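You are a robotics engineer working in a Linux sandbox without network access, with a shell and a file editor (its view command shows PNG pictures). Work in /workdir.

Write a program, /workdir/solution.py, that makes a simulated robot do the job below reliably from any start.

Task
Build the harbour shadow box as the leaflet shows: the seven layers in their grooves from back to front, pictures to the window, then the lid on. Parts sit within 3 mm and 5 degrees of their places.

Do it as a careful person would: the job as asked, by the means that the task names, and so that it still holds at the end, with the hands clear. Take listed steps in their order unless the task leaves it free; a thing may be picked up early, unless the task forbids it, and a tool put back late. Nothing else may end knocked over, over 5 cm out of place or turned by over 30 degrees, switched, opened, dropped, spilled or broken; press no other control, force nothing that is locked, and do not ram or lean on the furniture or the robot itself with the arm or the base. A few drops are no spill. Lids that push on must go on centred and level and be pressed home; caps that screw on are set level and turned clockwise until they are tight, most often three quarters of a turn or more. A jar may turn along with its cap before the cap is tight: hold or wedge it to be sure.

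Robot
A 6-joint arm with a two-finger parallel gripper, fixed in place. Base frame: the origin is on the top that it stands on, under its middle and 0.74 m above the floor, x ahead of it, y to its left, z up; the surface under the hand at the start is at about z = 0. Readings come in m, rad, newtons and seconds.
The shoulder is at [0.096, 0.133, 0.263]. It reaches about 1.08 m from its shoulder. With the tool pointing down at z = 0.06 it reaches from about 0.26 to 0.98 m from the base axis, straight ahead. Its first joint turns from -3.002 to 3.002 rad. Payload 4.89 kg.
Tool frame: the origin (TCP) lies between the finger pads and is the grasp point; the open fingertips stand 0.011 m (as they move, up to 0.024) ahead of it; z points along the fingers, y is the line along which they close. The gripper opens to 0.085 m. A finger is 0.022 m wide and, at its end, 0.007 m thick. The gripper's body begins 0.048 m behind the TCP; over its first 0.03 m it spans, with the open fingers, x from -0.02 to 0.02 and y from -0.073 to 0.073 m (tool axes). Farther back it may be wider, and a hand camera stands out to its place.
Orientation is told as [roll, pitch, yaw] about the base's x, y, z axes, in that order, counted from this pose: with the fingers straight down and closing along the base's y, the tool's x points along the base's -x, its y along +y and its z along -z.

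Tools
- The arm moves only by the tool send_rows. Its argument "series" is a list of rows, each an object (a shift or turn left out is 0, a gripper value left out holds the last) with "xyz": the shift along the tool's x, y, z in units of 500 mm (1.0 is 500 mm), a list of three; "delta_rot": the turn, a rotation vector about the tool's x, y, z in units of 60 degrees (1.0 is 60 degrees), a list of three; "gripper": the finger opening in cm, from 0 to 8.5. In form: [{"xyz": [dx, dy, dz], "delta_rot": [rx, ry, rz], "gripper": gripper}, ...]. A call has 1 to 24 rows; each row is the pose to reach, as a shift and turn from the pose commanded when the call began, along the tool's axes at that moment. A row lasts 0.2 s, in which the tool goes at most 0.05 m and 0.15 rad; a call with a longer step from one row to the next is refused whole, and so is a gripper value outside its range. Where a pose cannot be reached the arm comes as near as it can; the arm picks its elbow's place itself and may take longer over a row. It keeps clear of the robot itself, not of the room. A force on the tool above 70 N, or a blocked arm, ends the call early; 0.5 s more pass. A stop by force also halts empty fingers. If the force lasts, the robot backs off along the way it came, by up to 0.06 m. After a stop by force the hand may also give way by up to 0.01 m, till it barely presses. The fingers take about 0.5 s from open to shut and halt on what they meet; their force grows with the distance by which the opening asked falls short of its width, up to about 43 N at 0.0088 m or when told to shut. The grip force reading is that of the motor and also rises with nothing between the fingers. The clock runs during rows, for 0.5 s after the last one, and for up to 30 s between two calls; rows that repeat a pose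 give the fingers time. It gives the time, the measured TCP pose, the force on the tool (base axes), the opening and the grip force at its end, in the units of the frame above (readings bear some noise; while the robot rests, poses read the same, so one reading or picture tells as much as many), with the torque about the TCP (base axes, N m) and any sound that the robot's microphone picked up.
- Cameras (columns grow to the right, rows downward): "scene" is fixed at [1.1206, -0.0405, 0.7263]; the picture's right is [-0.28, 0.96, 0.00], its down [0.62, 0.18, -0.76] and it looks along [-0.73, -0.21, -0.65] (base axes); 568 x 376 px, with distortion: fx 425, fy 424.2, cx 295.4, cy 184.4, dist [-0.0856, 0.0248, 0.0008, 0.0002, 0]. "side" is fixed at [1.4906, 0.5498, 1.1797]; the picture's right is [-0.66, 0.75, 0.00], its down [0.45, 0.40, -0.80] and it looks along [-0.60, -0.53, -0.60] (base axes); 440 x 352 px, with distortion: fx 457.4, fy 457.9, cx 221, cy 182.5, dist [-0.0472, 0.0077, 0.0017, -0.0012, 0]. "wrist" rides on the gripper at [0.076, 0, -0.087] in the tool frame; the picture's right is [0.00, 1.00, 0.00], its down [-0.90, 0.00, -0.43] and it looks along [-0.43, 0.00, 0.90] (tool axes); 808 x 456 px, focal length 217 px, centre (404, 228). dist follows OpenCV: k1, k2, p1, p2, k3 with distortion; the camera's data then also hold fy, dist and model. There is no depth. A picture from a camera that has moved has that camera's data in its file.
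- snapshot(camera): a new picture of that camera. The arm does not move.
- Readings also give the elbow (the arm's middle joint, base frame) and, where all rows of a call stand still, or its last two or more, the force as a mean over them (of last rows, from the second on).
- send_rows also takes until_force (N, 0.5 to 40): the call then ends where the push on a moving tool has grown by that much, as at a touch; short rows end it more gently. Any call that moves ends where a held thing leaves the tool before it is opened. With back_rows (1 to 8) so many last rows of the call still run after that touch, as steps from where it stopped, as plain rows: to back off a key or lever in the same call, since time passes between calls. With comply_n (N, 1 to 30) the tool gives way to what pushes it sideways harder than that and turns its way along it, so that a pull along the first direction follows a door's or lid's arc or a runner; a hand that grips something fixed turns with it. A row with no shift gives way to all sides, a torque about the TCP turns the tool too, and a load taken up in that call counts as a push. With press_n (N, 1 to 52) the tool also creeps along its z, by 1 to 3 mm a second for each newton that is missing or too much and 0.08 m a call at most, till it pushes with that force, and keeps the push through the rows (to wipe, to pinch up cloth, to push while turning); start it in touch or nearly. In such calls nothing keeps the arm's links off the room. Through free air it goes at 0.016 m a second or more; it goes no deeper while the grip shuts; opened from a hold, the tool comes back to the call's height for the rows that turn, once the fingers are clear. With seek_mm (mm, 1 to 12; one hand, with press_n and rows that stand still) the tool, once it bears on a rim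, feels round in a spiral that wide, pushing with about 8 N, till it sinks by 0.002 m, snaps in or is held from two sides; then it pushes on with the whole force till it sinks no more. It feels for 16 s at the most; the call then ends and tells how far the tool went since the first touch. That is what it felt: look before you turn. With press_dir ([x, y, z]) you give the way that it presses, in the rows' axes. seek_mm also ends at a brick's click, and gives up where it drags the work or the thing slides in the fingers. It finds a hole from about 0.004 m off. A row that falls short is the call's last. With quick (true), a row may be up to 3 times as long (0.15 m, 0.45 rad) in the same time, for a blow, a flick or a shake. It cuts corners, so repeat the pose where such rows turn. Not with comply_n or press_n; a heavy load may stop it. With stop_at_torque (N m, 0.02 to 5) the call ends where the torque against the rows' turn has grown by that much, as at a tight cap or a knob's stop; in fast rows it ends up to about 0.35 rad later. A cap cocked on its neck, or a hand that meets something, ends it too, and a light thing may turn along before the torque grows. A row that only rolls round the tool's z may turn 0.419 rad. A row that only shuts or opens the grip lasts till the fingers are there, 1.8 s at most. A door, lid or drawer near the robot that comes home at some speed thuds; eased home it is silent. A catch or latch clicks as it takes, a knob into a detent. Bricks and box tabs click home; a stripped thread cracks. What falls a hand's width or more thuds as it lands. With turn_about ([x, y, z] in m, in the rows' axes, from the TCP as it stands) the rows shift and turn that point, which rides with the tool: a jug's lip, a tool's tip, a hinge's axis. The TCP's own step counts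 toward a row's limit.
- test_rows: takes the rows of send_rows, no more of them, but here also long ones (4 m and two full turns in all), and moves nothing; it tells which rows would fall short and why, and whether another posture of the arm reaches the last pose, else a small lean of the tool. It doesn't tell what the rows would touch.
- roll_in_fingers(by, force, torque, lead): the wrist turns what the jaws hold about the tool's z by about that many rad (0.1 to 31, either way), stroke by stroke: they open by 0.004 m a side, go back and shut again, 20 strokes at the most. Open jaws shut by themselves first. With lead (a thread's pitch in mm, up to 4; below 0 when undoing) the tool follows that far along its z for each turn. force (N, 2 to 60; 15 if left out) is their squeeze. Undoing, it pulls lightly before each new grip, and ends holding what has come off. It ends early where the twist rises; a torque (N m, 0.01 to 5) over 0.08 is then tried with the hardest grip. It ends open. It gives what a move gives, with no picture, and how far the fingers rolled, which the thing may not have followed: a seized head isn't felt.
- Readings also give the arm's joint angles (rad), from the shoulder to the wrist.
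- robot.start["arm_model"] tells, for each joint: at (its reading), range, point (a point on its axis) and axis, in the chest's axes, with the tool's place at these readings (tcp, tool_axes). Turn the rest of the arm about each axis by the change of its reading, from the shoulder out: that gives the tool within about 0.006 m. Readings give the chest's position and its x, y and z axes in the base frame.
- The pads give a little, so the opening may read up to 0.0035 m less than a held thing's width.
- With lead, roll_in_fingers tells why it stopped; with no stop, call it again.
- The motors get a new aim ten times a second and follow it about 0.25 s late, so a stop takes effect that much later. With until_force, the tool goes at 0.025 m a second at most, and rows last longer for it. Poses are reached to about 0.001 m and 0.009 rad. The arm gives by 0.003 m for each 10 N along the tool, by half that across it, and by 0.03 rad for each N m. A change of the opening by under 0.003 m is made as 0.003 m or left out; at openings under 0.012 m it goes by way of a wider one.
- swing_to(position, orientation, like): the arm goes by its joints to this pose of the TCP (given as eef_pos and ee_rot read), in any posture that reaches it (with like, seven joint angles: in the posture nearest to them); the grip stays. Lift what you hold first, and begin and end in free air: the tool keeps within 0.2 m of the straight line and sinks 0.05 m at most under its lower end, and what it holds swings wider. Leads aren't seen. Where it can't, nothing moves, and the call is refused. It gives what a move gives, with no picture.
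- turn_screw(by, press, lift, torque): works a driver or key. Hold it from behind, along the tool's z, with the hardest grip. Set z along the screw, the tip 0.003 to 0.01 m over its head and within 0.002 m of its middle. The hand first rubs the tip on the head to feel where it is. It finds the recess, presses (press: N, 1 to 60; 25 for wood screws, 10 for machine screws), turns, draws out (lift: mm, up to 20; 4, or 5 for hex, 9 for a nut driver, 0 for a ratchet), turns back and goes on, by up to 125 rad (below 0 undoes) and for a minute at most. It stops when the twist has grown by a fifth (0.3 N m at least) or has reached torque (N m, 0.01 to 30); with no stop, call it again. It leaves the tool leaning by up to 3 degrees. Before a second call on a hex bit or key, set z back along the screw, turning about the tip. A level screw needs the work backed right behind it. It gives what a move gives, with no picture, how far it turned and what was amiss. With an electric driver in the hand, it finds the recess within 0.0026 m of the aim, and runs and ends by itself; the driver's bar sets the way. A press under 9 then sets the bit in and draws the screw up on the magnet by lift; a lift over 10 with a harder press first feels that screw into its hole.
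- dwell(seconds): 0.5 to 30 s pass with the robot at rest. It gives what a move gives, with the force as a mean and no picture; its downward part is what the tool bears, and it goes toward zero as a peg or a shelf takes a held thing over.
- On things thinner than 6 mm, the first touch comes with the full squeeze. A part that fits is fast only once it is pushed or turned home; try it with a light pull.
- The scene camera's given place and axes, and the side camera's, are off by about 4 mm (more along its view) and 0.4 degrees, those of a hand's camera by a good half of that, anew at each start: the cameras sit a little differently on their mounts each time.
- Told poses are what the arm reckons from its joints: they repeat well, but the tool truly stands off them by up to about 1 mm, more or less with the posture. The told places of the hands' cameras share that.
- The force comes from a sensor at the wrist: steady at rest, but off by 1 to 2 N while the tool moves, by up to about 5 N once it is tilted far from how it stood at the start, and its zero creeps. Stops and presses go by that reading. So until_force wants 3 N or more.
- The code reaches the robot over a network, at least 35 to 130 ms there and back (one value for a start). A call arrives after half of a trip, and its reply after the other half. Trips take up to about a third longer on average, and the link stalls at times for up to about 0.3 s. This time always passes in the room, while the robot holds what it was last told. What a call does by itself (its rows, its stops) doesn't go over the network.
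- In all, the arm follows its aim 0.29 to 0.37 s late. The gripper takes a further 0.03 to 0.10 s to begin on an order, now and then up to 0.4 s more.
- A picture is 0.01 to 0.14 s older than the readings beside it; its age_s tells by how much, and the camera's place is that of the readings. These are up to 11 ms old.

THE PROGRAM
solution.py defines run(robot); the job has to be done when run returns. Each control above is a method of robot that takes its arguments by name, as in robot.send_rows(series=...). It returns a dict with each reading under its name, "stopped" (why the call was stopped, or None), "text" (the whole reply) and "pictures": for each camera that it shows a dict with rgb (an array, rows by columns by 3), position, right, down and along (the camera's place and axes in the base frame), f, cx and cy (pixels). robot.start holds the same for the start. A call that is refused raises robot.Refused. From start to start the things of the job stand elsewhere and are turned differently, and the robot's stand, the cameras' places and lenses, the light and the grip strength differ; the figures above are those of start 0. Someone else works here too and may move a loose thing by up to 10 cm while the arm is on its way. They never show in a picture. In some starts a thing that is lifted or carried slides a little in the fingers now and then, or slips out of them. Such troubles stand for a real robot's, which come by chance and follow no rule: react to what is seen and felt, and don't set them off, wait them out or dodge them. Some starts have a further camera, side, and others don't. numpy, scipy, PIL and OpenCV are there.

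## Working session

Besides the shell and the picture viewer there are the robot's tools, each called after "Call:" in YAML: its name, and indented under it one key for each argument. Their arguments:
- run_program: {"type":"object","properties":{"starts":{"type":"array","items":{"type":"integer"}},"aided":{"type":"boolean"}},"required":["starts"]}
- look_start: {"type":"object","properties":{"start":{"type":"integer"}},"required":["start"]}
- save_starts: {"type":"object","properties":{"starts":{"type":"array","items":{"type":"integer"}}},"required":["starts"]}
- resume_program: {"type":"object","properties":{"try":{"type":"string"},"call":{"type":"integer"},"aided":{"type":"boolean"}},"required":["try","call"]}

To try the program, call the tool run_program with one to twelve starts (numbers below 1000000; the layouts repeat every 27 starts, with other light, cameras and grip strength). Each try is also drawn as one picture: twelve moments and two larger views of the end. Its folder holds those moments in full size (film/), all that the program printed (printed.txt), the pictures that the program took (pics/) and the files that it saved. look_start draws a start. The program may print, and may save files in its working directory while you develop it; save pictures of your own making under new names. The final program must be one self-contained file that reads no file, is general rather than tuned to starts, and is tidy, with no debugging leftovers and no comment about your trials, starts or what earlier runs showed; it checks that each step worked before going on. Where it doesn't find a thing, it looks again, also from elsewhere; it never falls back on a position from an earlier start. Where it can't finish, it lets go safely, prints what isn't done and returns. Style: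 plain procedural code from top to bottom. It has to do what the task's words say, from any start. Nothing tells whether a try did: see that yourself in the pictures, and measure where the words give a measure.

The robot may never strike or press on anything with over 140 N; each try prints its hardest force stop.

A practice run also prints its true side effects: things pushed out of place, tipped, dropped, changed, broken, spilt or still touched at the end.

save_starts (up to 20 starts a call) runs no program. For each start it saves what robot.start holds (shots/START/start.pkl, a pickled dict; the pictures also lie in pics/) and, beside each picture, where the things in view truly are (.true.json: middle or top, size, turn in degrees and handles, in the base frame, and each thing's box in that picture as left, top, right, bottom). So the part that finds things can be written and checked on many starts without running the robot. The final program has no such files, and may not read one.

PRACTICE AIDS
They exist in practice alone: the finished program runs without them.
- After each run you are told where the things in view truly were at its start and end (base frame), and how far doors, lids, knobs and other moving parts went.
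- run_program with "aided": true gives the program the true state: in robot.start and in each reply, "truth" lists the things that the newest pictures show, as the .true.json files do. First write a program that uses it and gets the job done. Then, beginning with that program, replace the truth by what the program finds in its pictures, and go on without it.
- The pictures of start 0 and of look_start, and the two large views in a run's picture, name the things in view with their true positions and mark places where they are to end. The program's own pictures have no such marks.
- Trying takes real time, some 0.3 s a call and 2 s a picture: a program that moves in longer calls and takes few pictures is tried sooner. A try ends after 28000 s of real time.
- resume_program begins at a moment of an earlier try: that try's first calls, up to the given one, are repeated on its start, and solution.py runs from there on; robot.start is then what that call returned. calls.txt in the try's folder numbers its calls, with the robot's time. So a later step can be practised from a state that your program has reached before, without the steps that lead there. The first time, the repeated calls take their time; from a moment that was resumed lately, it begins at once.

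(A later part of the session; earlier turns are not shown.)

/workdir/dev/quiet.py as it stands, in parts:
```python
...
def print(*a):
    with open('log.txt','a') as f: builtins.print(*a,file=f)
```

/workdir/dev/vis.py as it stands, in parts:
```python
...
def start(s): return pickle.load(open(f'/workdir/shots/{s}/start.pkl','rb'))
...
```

View /workdir/v/s134.png

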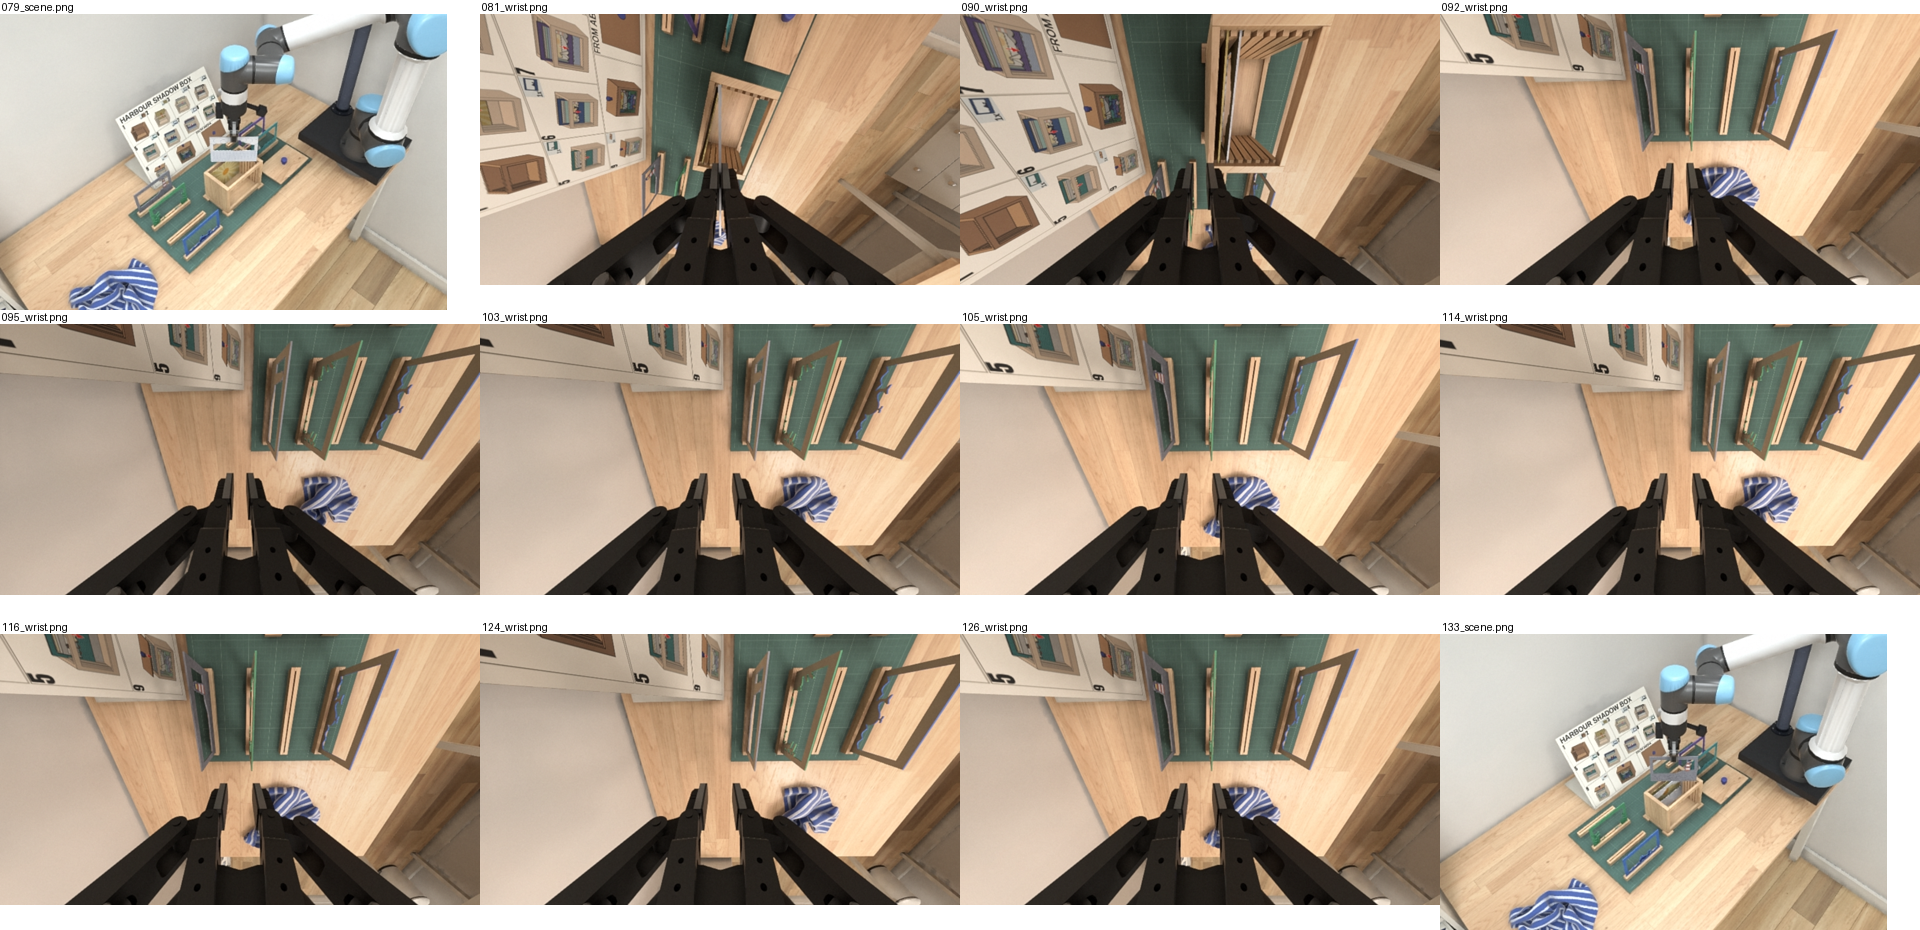

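View /workdir/v/s141a.png

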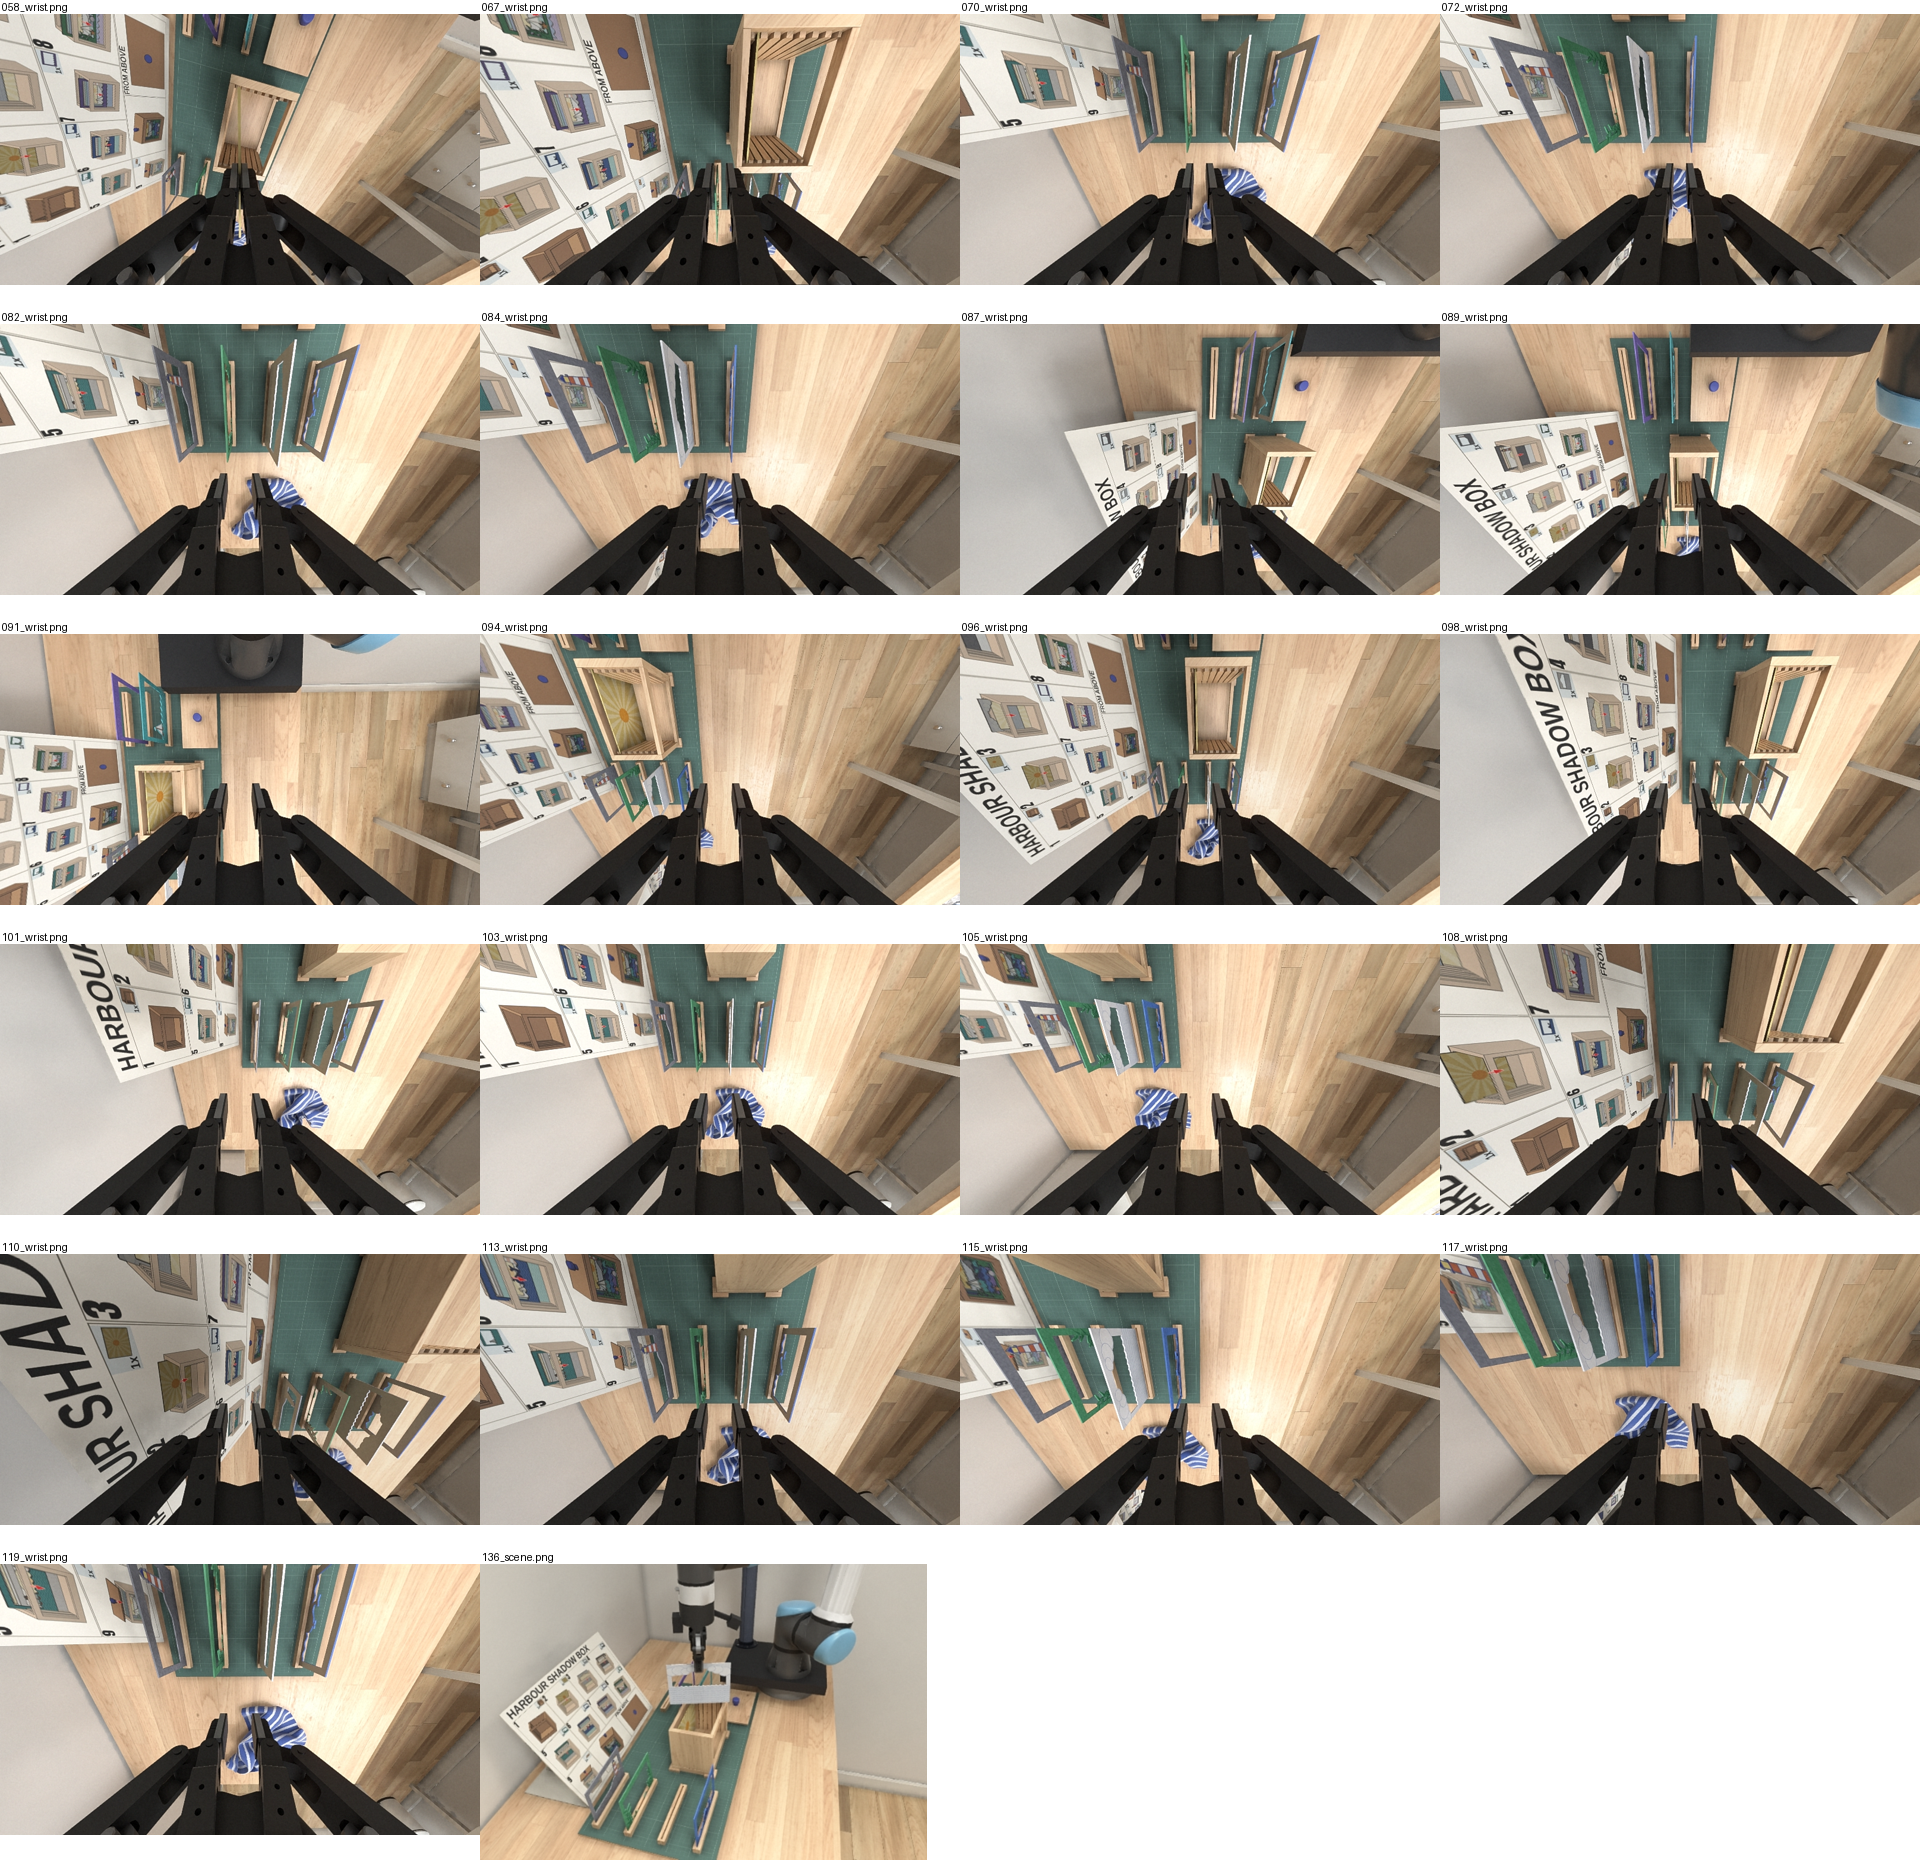

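View /workdir/v/s141b.png

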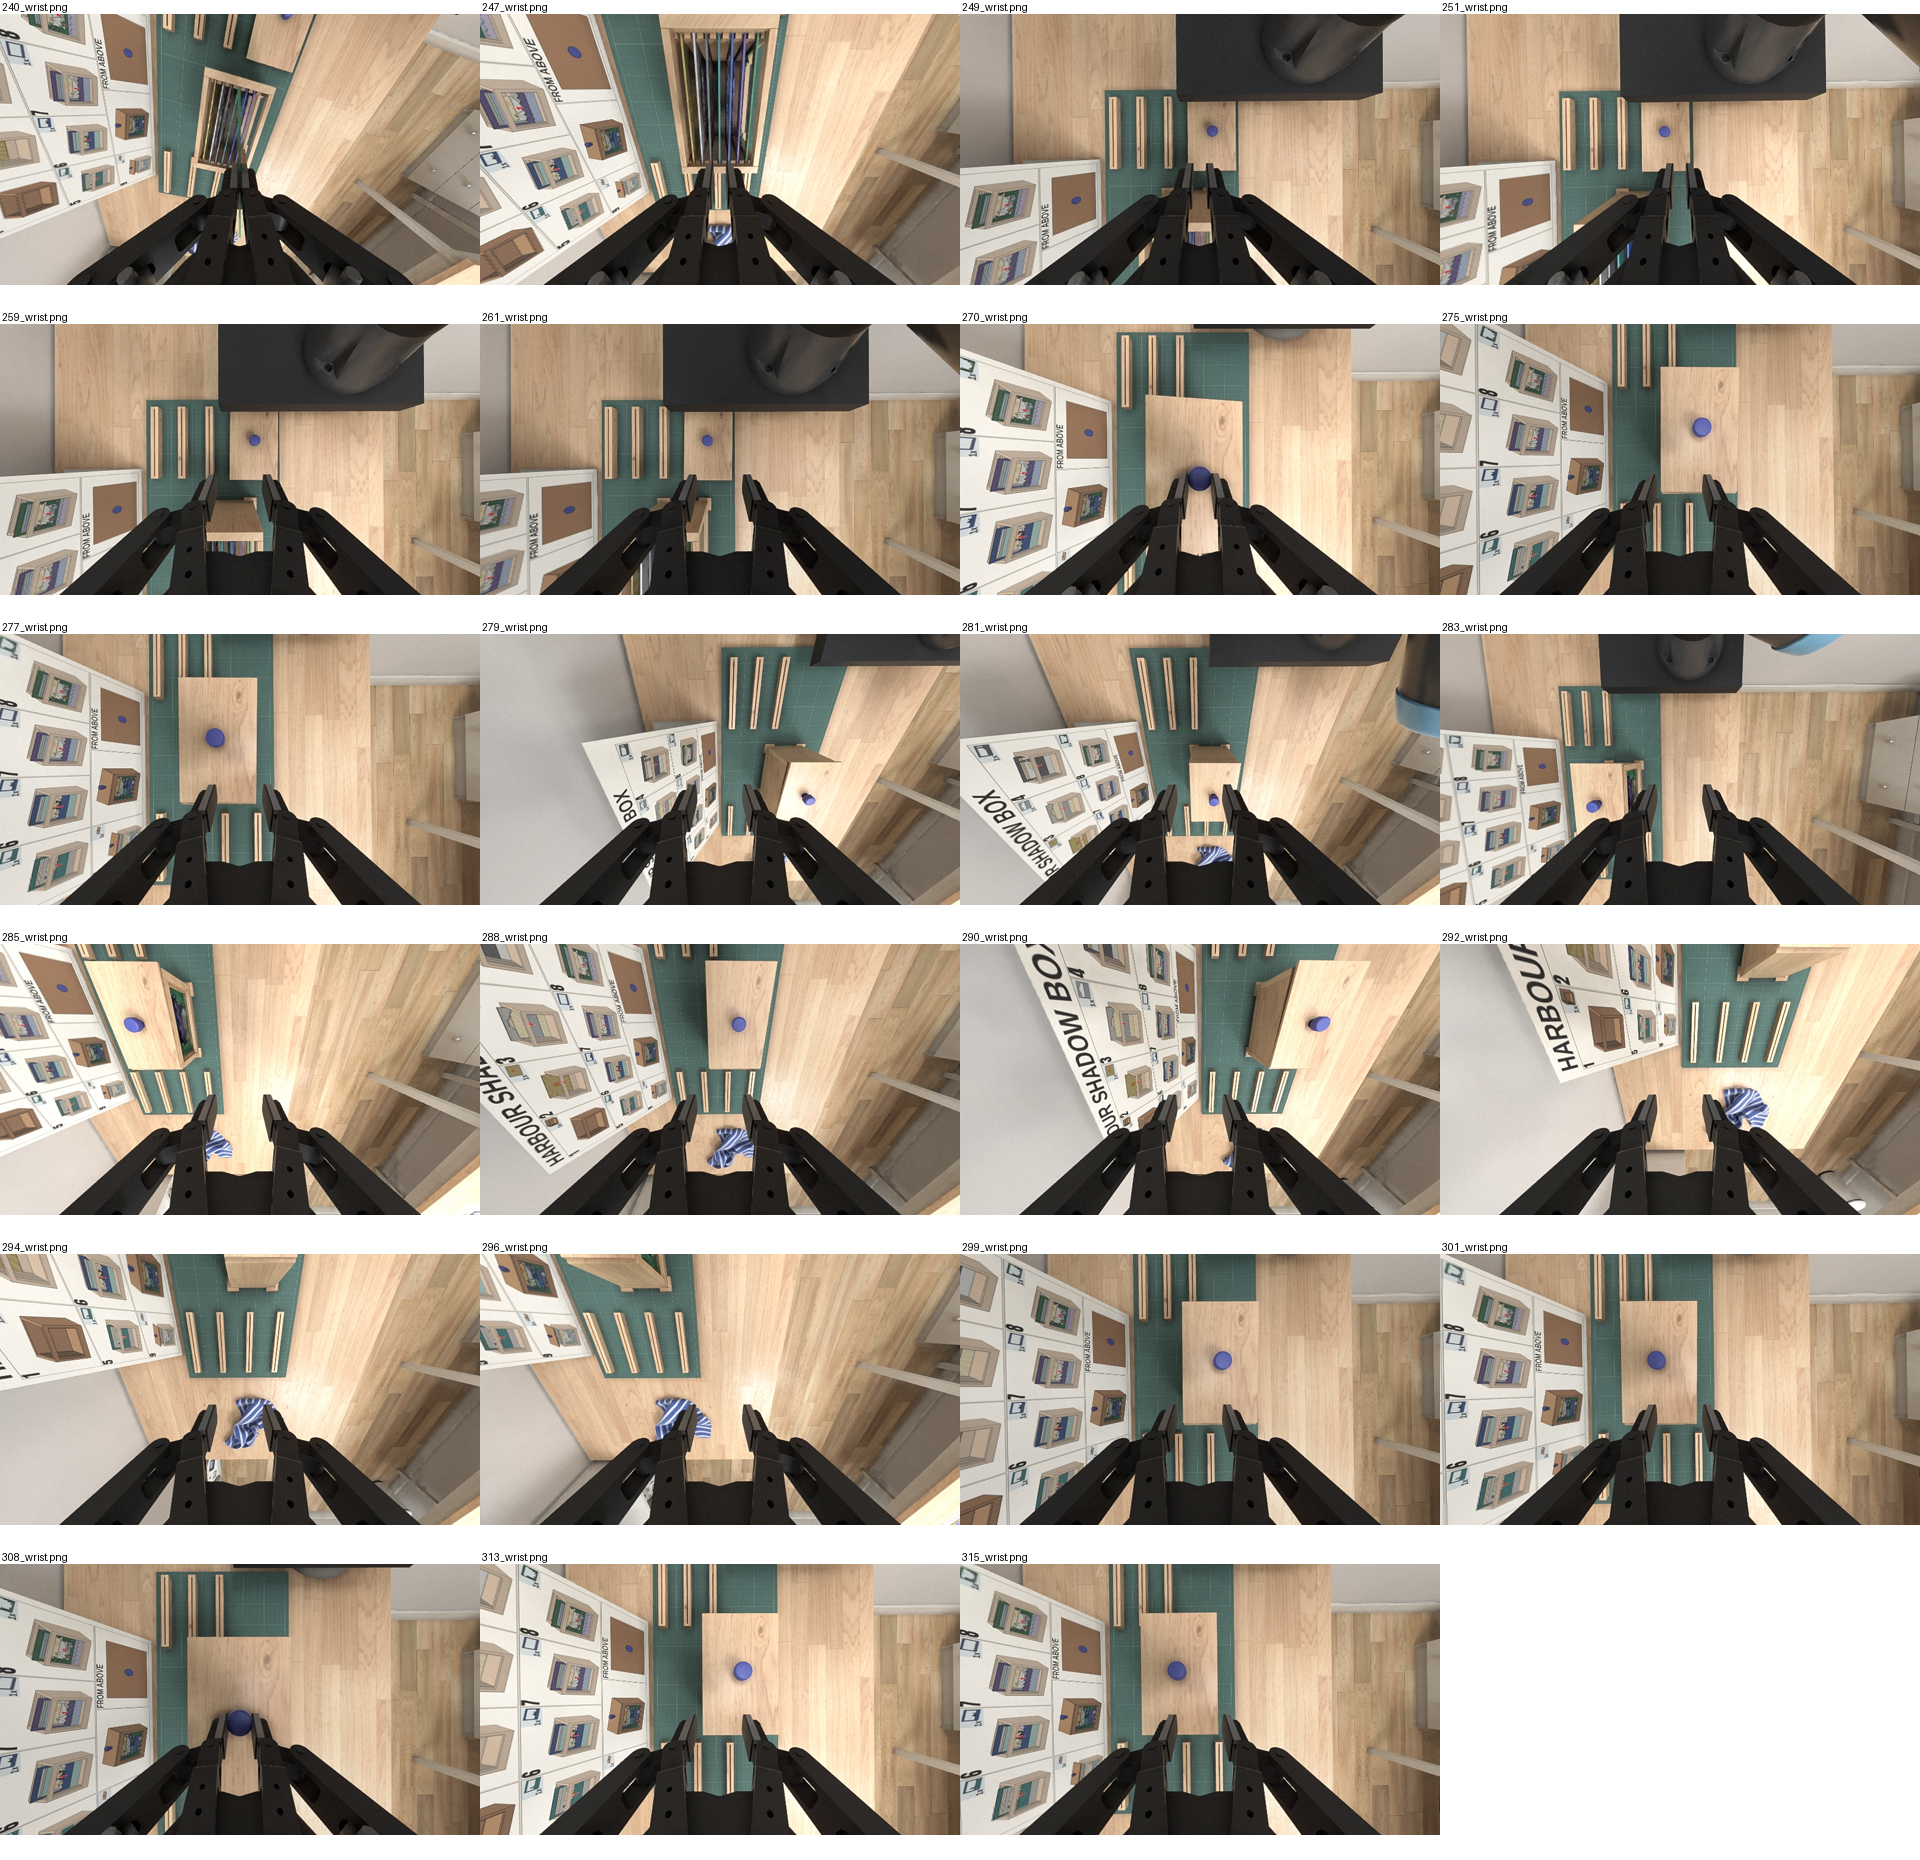

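View /workdir/v/s138.png

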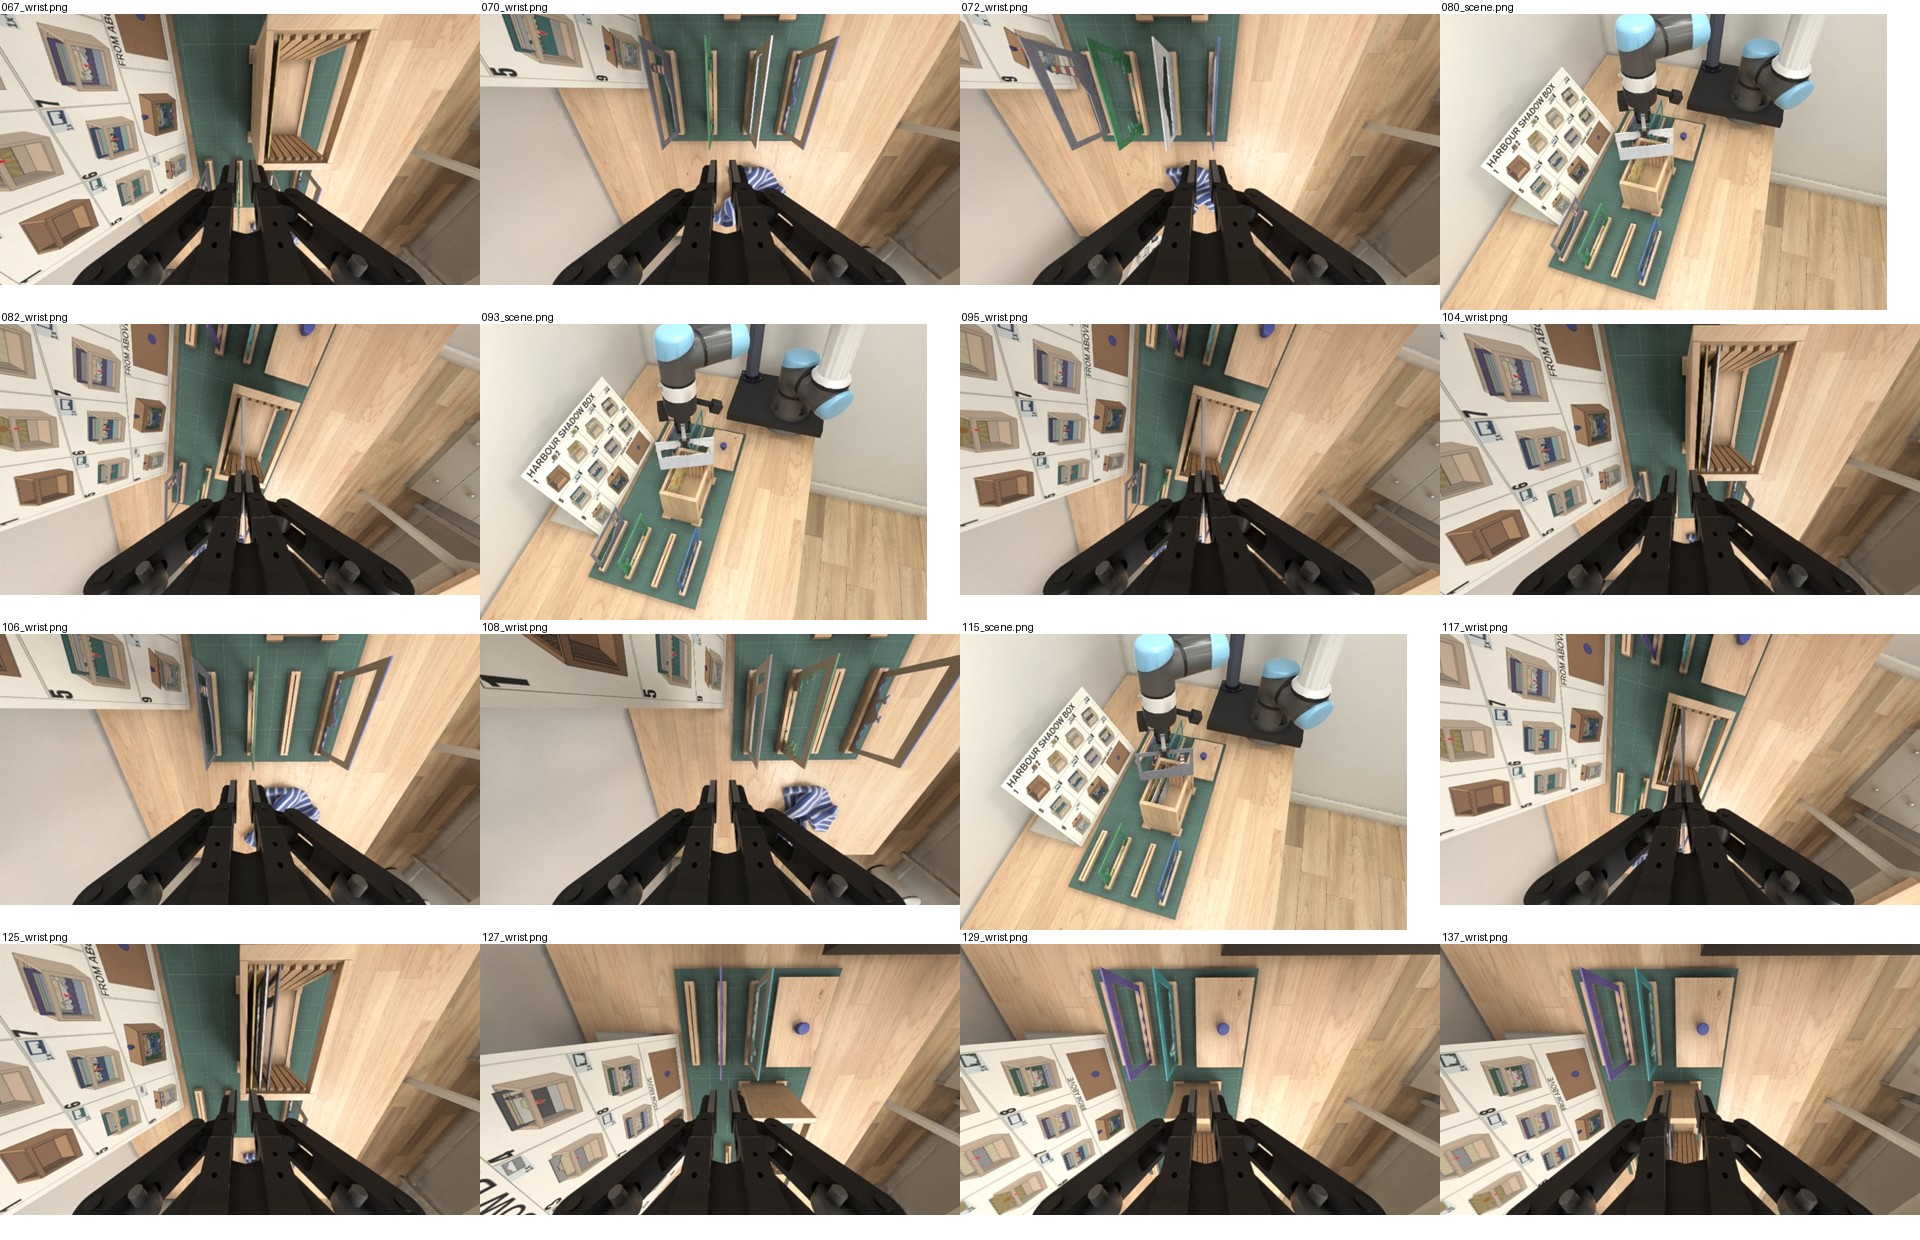

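```bash
cd /workdir && python3 - <<'EOF'
from PIL import Image
a,b=Image.open("v/s140.png"),Image.open("v/s143.png")
im=Image.new("RGB",(a.width,a.height+b.height),"white"); im.paste(a,(0,0)); im.paste(b,(0,a.height)); im.save("v/s140_143.png")
EOF
sed -n 74,112p runs/047_start134/calls.txt; echo; sed -n 58,70p runs/047_start141/calls.txt; echo; sed -n 218,252p runs/047_start141/calls.txt
```

```text
74 118.5 s send_rows
75 118.5 s snapshot
76 120.7 s send_rows
77 120.8 s snapshot
78 122.7 s send_rows
79 122.8 s snapshot
80 124.6 s send_rows
81 126.6 s send_rows
82 128.1 s send_rows
83 129.4 s send_rows
84 130.9 s send_rows
85 132.8 s send_rows
86 132.9 s snapshot
87 134.5 s send_rows
88 134.5 s snapshot
89 136.3 s send_rows
90 138.3 s send_rows
91 139.9 s send_rows
92 141.3 s send_rows
93 142.8 s send_rows
94 144.8 s send_rows
95 144.8 s snapshot
96 146.4 s send_rows
97 146.5 s snapshot
98 148.3 s send_rows
99 150.2 s send_rows
100 151.8 s send_rows
101 152.9 s send_rows
102 154.5 s send_rows
103 156.4 s send_rows
104 156.5 s snapshot
105 158.2 s send_rows
106 158.3 s snapshot
107 160.1 s send_rows
108 162.1 s send_rows
109 163.6 s send_rows
110 164.8 s send_rows
111 168.5 s send_rows
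112 168.6 s snapshot

58 90.2 s snapshot
59 91.8 s send_rows
60 91.8 s snapshot
61 93.6 s send_rows
62 95.5 s send_rows
63 97.0 s send_rows
64 98.1 s send_rows
65 99.4 s send_rows
66 100.9 s send_rows
67 102.4 s send_rows
68 102.5 s snapshot
69 104.2 s send_rows
70 104.2 s snapshot

218 384.2 s snapshot
219 386.4 s send_rows
220 386.4 s snapshot
221 387.8 s send_rows
222 387.8 s snapshot
223 387.9 s test_rows
224 390.1 s send_rows
225 392.2 s send_rows
226 393.6 s send_rows
227 395.6 s send_rows
228 397.7 s send_rows
229 397.7 s snapshot
230 399.0 s send_rows
231 399.2 s snapshot
232 399.3 s test_rows
233 401.4 s send_rows
234 403.5 s send_rows
235 405.1 s send_rows
236 405.2 s test_rows
237 411.9 s send_rows
238 415.4 s send_rows
239 415.5 s snapshot
240 416.4 s send_rows
241 417.6 s send_rows
242 419.9 s send_rows
243 421.4 s send_rows
244 421.5 s snapshot
245 422.8 s send_rows
246 422.8 s snapshot
247 425.6 s send_rows
248 425.6 s snapshot
249 427.6 s send_rows
250 427.6 s snapshot
251 429.8 s send_rows
252 429.8 s snapshot
```

View /workdir/v/s140_143.png

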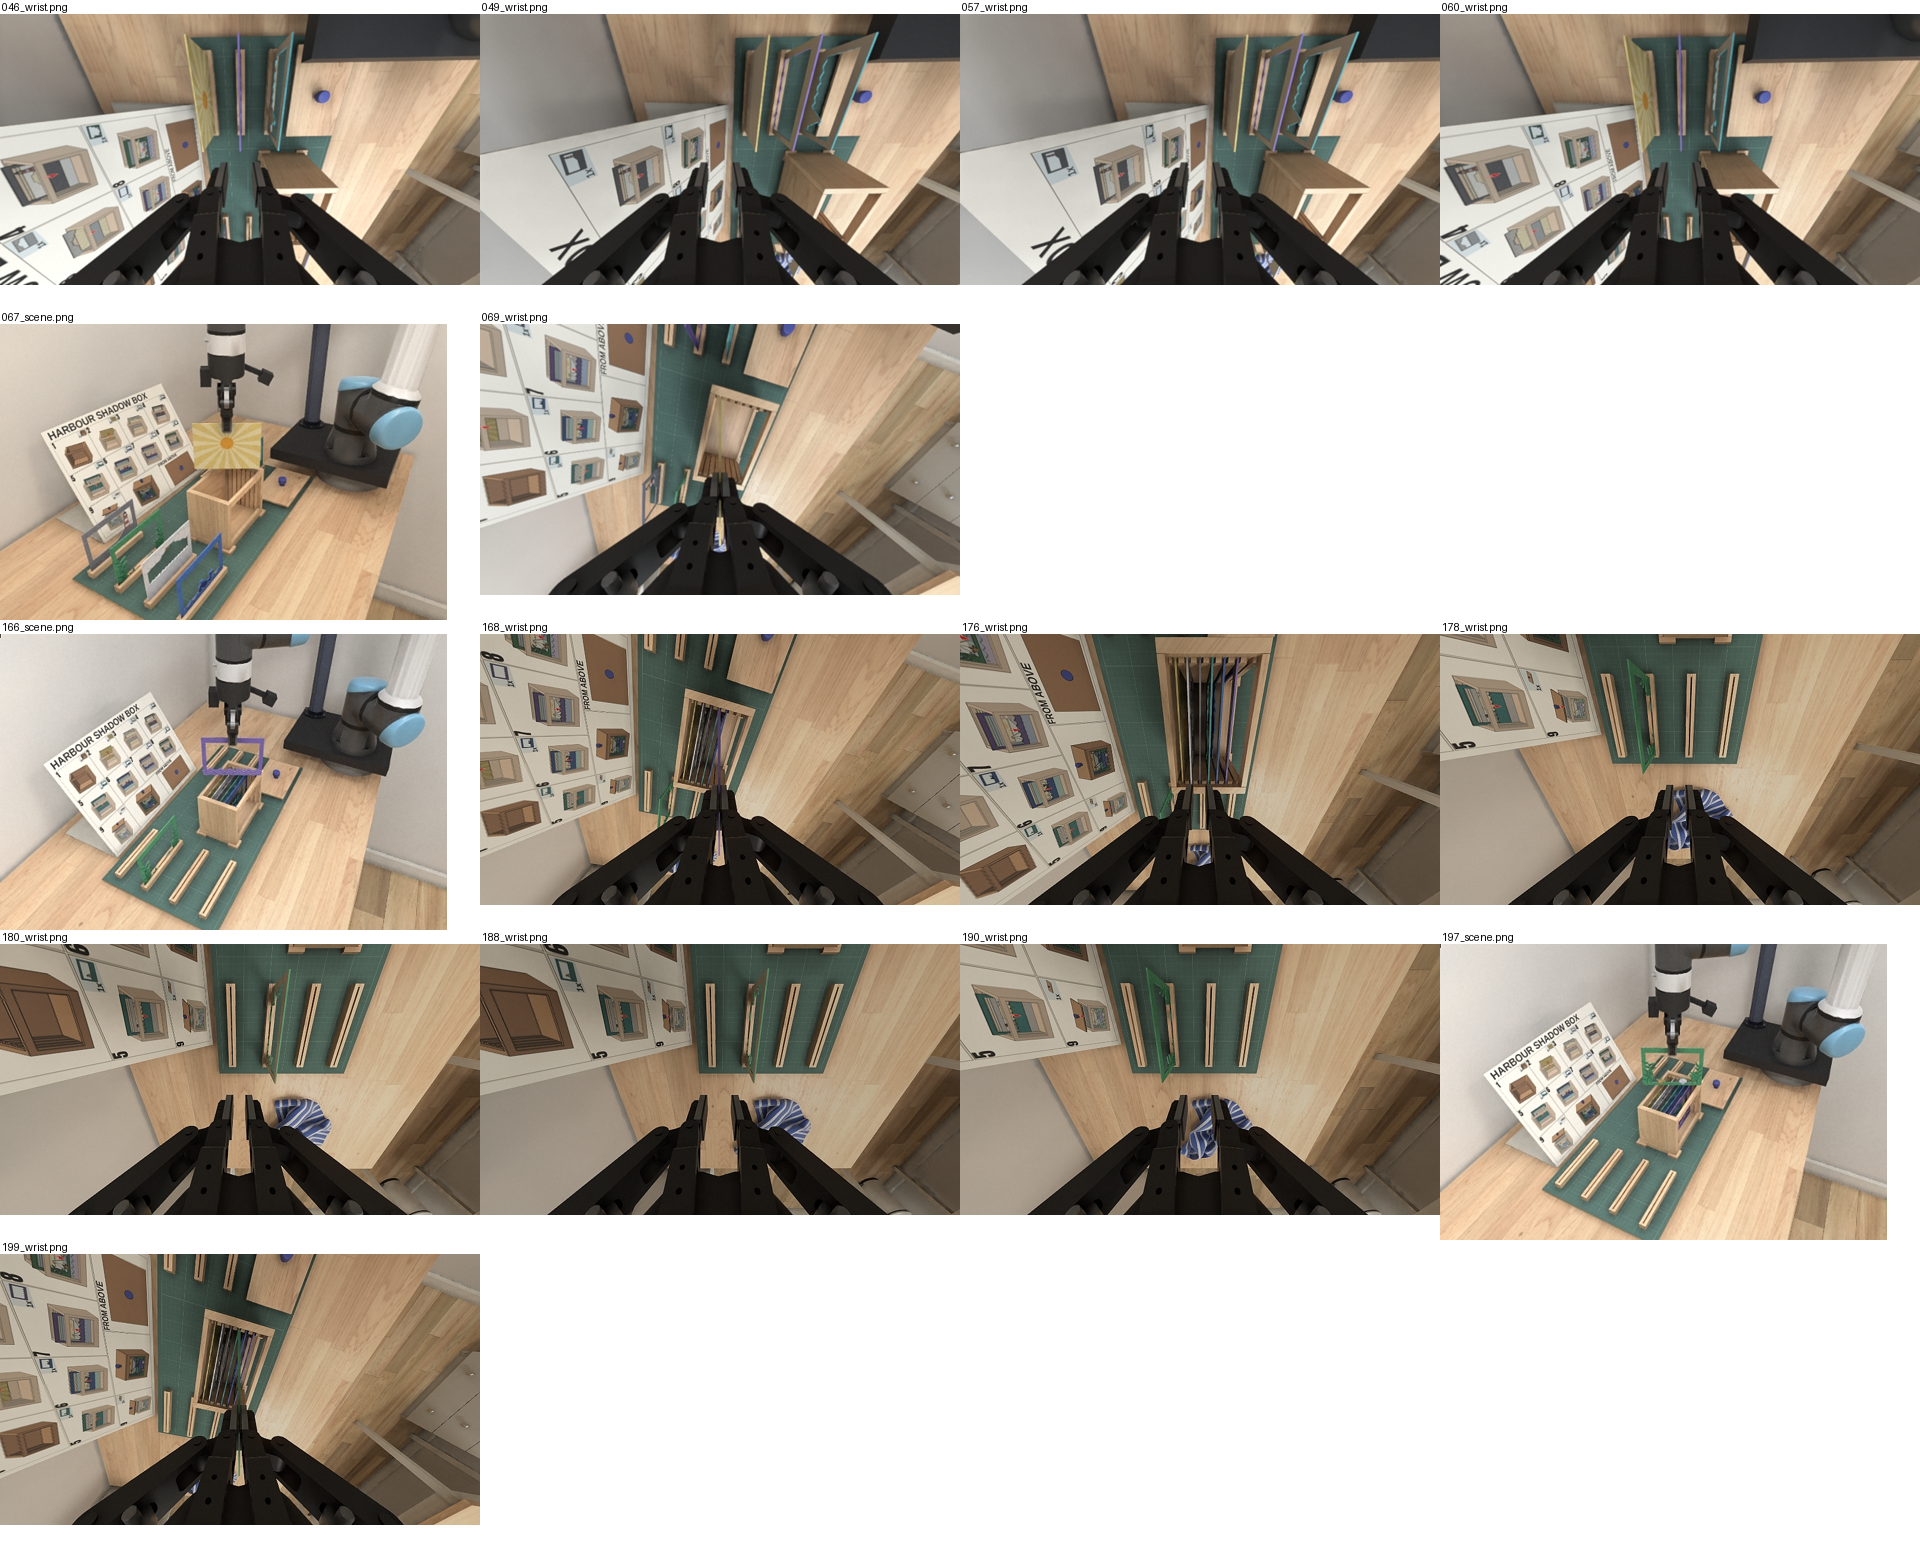

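```bash
cd /workdir && cp solution.py dev/solution_final.py && cat > solution.py <<'EOF'
def run(robot):
    print(robot.start["stopped"], robot.start["gripper_width"], robot.start["grip_force"])
    print(robot.start["text"][:900])
EOF
sed -n 36,50p runs/047_start140/calls.txt; echo; sed -n 58,80p runs/047_start138/calls.txt; sed -n 100,116p runs/047_start138/calls.txt; echo; sed -n 152,166p runs/047_start143/calls.txt
```

```text
36 49.4 s snapshot
37 58.0 s snapshot
38 62.3 s send_rows
39 62.4 s snapshot
40 64.0 s send_rows
41 64.1 s snapshot
42 65.8 s send_rows
43 67.7 s send_rows
44 69.3 s send_rows
45 70.3 s send_rows
46 71.7 s send_rows
47 73.6 s send_rows
48 73.6 s snapshot
49 75.1 s send_rows
50 75.2 s snapshot

58 95.5 s snapshot
59 97.0 s send_rows
60 97.1 s snapshot
61 98.8 s send_rows
62 100.8 s send_rows
63 102.3 s send_rows
64 103.4 s send_rows
65 107.1 s send_rows
66 107.2 s snapshot
67 110.3 s send_rows
68 110.4 s snapshot
69 111.3 s send_rows
70 113.1 s send_rows
71 115.4 s send_rows
72 117.3 s send_rows
73 118.7 s send_rows
74 119.6 s send_rows
75 121.1 s send_rows
76 125.6 s send_rows
77 125.6 s snapshot
78 128.8 s send_rows
79 128.9 s snapshot
80 129.8 s send_rows
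100 162.9 s send_rows
101 164.8 s send_rows
102 169.4 s send_rows
103 170.9 s send_rows
104 172.6 s send_rows
105 172.7 s snapshot
106 174.8 s send_rows
107 174.9 s snapshot
108 176.4 s send_rows
109 176.5 s snapshot
110 178.3 s send_rows
111 180.2 s send_rows
112 181.7 s send_rows
113 183.1 s send_rows
114 184.6 s send_rows
115 186.5 s send_rows
116 186.6 s snapshot

152 240.2 s send_rows
153 240.3 s snapshot
154 242.2 s send_rows
155 242.3 s snapshot
156 244.0 s send_rows
157 246.0 s send_rows
158 247.5 s send_rows
159 248.8 s send_rows
160 250.3 s send_rows
161 252.2 s send_rows
162 252.3 s snapshot
163 253.9 s send_rows
164 253.9 s snapshot
165 255.7 s send_rows
166 257.6 s send_rows
```

Call:
resume_program:
  try: "047_start134"
  call: 83

```text
start 134: the program ran to its end; ended at 129 s after 0 calls; force stops 0; side effects: none; picture: runs/048_start134/film.png
truly, at the start (base frame, m): sun layer middle [0.254, -0.426, 0.066], turned -180.0 degrees; cloud layer middle [0.704, -0.261, 0.066], turned -180.0 degrees; cliff layer middle [0.704, -0.421, 0.066], turned -180.0 degrees; boat layer middle [0.254, -0.301, 0.066], turned -180.0 degrees; whale layer middle [0.704, -0.181, 0.066], turned 180.0 degrees; surf layer middle [0.254, -0.364, 0.066], turned -180.0 degrees; kelp layer middle [0.704, -0.341, 0.066], turned -180.0 degrees; shadow box lid middle [0.254, -0.2, 0.027], turned -180.0 degrees
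truly, at the end (base frame, m): sun layer middle [0.479, -0.294, 0.082], turned 180.0 degrees; cloud layer middle [0.479, -0.281, 0.082], turned 180.0 degrees; cliff layer middle [0.704, -0.422, 0.066], turned 180.0 degrees; boat layer middle [0.254, -0.301, 0.066], turned 180.0 degrees; whale layer middle [0.704, -0.182, 0.066], turned 180.0 degrees; surf layer middle [0.254, -0.364, 0.066], turned 180.0 degrees; kelp layer middle [0.704, -0.342, 0.066], turned 180.0 degrees; shadow box lid middle [0.254, -0.2, 0.027], turned 180.0 degrees; shadow box leaflet middle [0.462, -0.571, 0.133], turned -179.0 degrees; shadow box case middle [0.479, -0.255, 0.078], turned -180.0 degrees; shadow box project board middle [0.479, -0.295, 0.013], turned 180.0 degrees; cotton cloth middle [1.018, -0.248, 0.019], its own corners [[1.13, -0.32, 0.015], [1.094, -0.223, 0.001], [1.086, -0.114, 0.001], [0.912, -0.294, 0.001]], 31% lying open
stopped in row 2: the held thing left the tool; the commanded pose is now the measured one 0.0 21.7
time_s: 129.4
eef_pos: [0.7038, -0.4236, 0.1487]
ee_rot: [-0.004, 0.003, 0.003]
ft_force: [-0.5, 0.6, 0.4]
torque: [-0.07, -0.07, -0.02]
gripper_width: 0.0
grip_force: 21.7
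joint angles: [-0.756, 0.801, 0.0, 1.213, 2.012, 1.576, -0.759]
elbow: [0.2869, -0.2042, 0.559]
joints allow a turn about the tool's z of: [3.665, -2.269]
chest position: [0.0001, 0.0, 0.263]
chest axes: [[1.0, 0.0, 0.0], [0.0, 1.0, 0.0], [0.0, 0.0, 1.0]]
stopped in row 2: the held thing left the tool; the commanded pose is now the measured one
```

Call:
resume_program:
  try: "047_start134"
  call: 101

```text
start 134: the program ran to its end; ended at 153 s after 0 calls; force stops 0; side effects: none; picture: runs/049_start134/film.png
truly, at the start (base frame, m): sun layer middle [0.254, -0.426, 0.066], turned -180.0 degrees; cloud layer middle [0.704, -0.261, 0.066], turned -180.0 degrees; cliff layer middle [0.704, -0.421, 0.066], turned -180.0 degrees; boat layer middle [0.254, -0.301, 0.066], turned -180.0 degrees; whale layer middle [0.704, -0.181, 0.066], turned 180.0 degrees; surf layer middle [0.254, -0.364, 0.066], turned -180.0 degrees; kelp layer middle [0.704, -0.341, 0.066], turned -180.0 degrees; shadow box lid middle [0.254, -0.2, 0.027], turned -180.0 degrees
truly, at the end (base frame, m): sun layer middle [0.479, -0.294, 0.082], turned 180.0 degrees; cloud layer middle [0.479, -0.281, 0.082], turned 180.0 degrees; cliff layer middle [0.697, -0.429, 0.026], turned 160.0 degrees; boat layer middle [0.254, -0.301, 0.066], turned 180.0 degrees; whale layer middle [0.704, -0.182, 0.066], turned 180.0 degrees; surf layer middle [0.254, -0.364, 0.066], turned 180.0 degrees; kelp layer middle [0.704, -0.342, 0.066], turned 180.0 degrees; shadow box lid middle [0.254, -0.2, 0.027], turned 180.0 degrees; shadow box leaflet middle [0.462, -0.571, 0.133], turned -179.0 degrees; shadow box case middle [0.479, -0.255, 0.078], turned 180.0 degrees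; shadow box project board middle [0.479, -0.295, 0.013], turned 180.0 degrees; cotton cloth middle [1.018, -0.248, 0.019], its own corners [[1.13, -0.32, 0.015], [1.094, -0.223, 0.001], [1.086, -0.114, 0.001], [0.912, -0.294, 0.001]], 31% lying open
None 0.0 21.5
time_s: 152.7
eef_pos: [0.7038, -0.4257, 0.1468]
ee_rot: [0.0, 0.0, 0.004]
ft_force: [-0.4, -0.1, 0.3]
torque: [0.02, -0.04, -0.02]
gripper_width: 0.0
grip_force: 21.5
joint angles: [-0.759, 0.805, 0.0, 1.211, 2.016, 1.571, -0.763]
elbow: [0.287, -0.206, 0.558]
joints allow a turn about the tool's z of: [3.665, -2.269]
chest position: [-0.0001, -0.0002, 0.263]
chest axes: [[1.0, 0.0, 0.0], [0.0, 1.0, 0.0], [0.0, 0.0, 1.0]]
```

Call:
resume_program:
  try: "047_start138"
  call: 71

```text
start 138: the program ran to its end; ended at 115 s after 0 calls; force stops 0; side effects: shadow cloud is still touched; picture: runs/050_start138/film.png
truly, at the start (base frame, m): sun layer middle [0.254, -0.426, 0.066], turned -180.0 degrees; cloud layer middle [0.704, -0.261, 0.066], turned -180.0 degrees; cliff layer middle [0.704, -0.421, 0.066], turned -180.0 degrees; boat layer middle [0.254, -0.301, 0.066], turned -180.0 degrees; whale layer middle [0.704, -0.181, 0.066], turned -180.0 degrees; surf layer middle [0.254, -0.364, 0.066], turned -180.0 degrees; kelp layer middle [0.704, -0.341, 0.066], turned -180.0 degrees; shadow box lid middle [0.254, -0.2, 0.027], turned -180.0 degrees
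truly, at the end (base frame, m): sun layer middle [0.48, -0.294, 0.082], turned -180.0 degrees; cloud layer middle [0.48, -0.255, 0.226], turned -125.0 degrees; cliff layer middle [0.704, -0.421, 0.066], turned -180.0 degrees; boat layer middle [0.254, -0.301, 0.066], turned -180.0 degrees; whale layer middle [0.704, -0.181, 0.066], turned -180.0 degrees; surf layer middle [0.254, -0.364, 0.066], turned -180.0 degrees; kelp layer middle [0.704, -0.341, 0.066], turned -180.0 degrees; shadow box lid middle [0.254, -0.2, 0.027], turned -180.0 degrees; shadow box case middle [0.479, -0.255, 0.078], turned -180.0 degrees; shadow box project board middle [0.479, -0.295, 0.013], turned -180.0 degrees; shadow box leaflet middle [0.474, -0.566, 0.133], turned 179.0 degrees
None 0.002 16.7
time_s: 115.4
eef_pos: [0.4799, -0.2546, 0.2953]
ee_rot: [-0.004, 0.0, 0.955]
ft_force: [-0.1, 0.1, -0.1]
torque: [-0.01, -0.03, -0.01]
gripper_width: 0.002
grip_force: 16.7
joint angles: [-0.822, 0.023, 0.0, 1.943, 1.969, 1.569, -1.775]
elbow: [0.0719, -0.002, 0.688]
joints allow a turn about the tool's z of: [4.712, -1.222]
chest position: [0.0, 0.0, 0.263]
chest axes: [[1.0, 0.0, 0.0], [0.0, 1.0, 0.0], [0.0, 0.0, 1.0]]
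```

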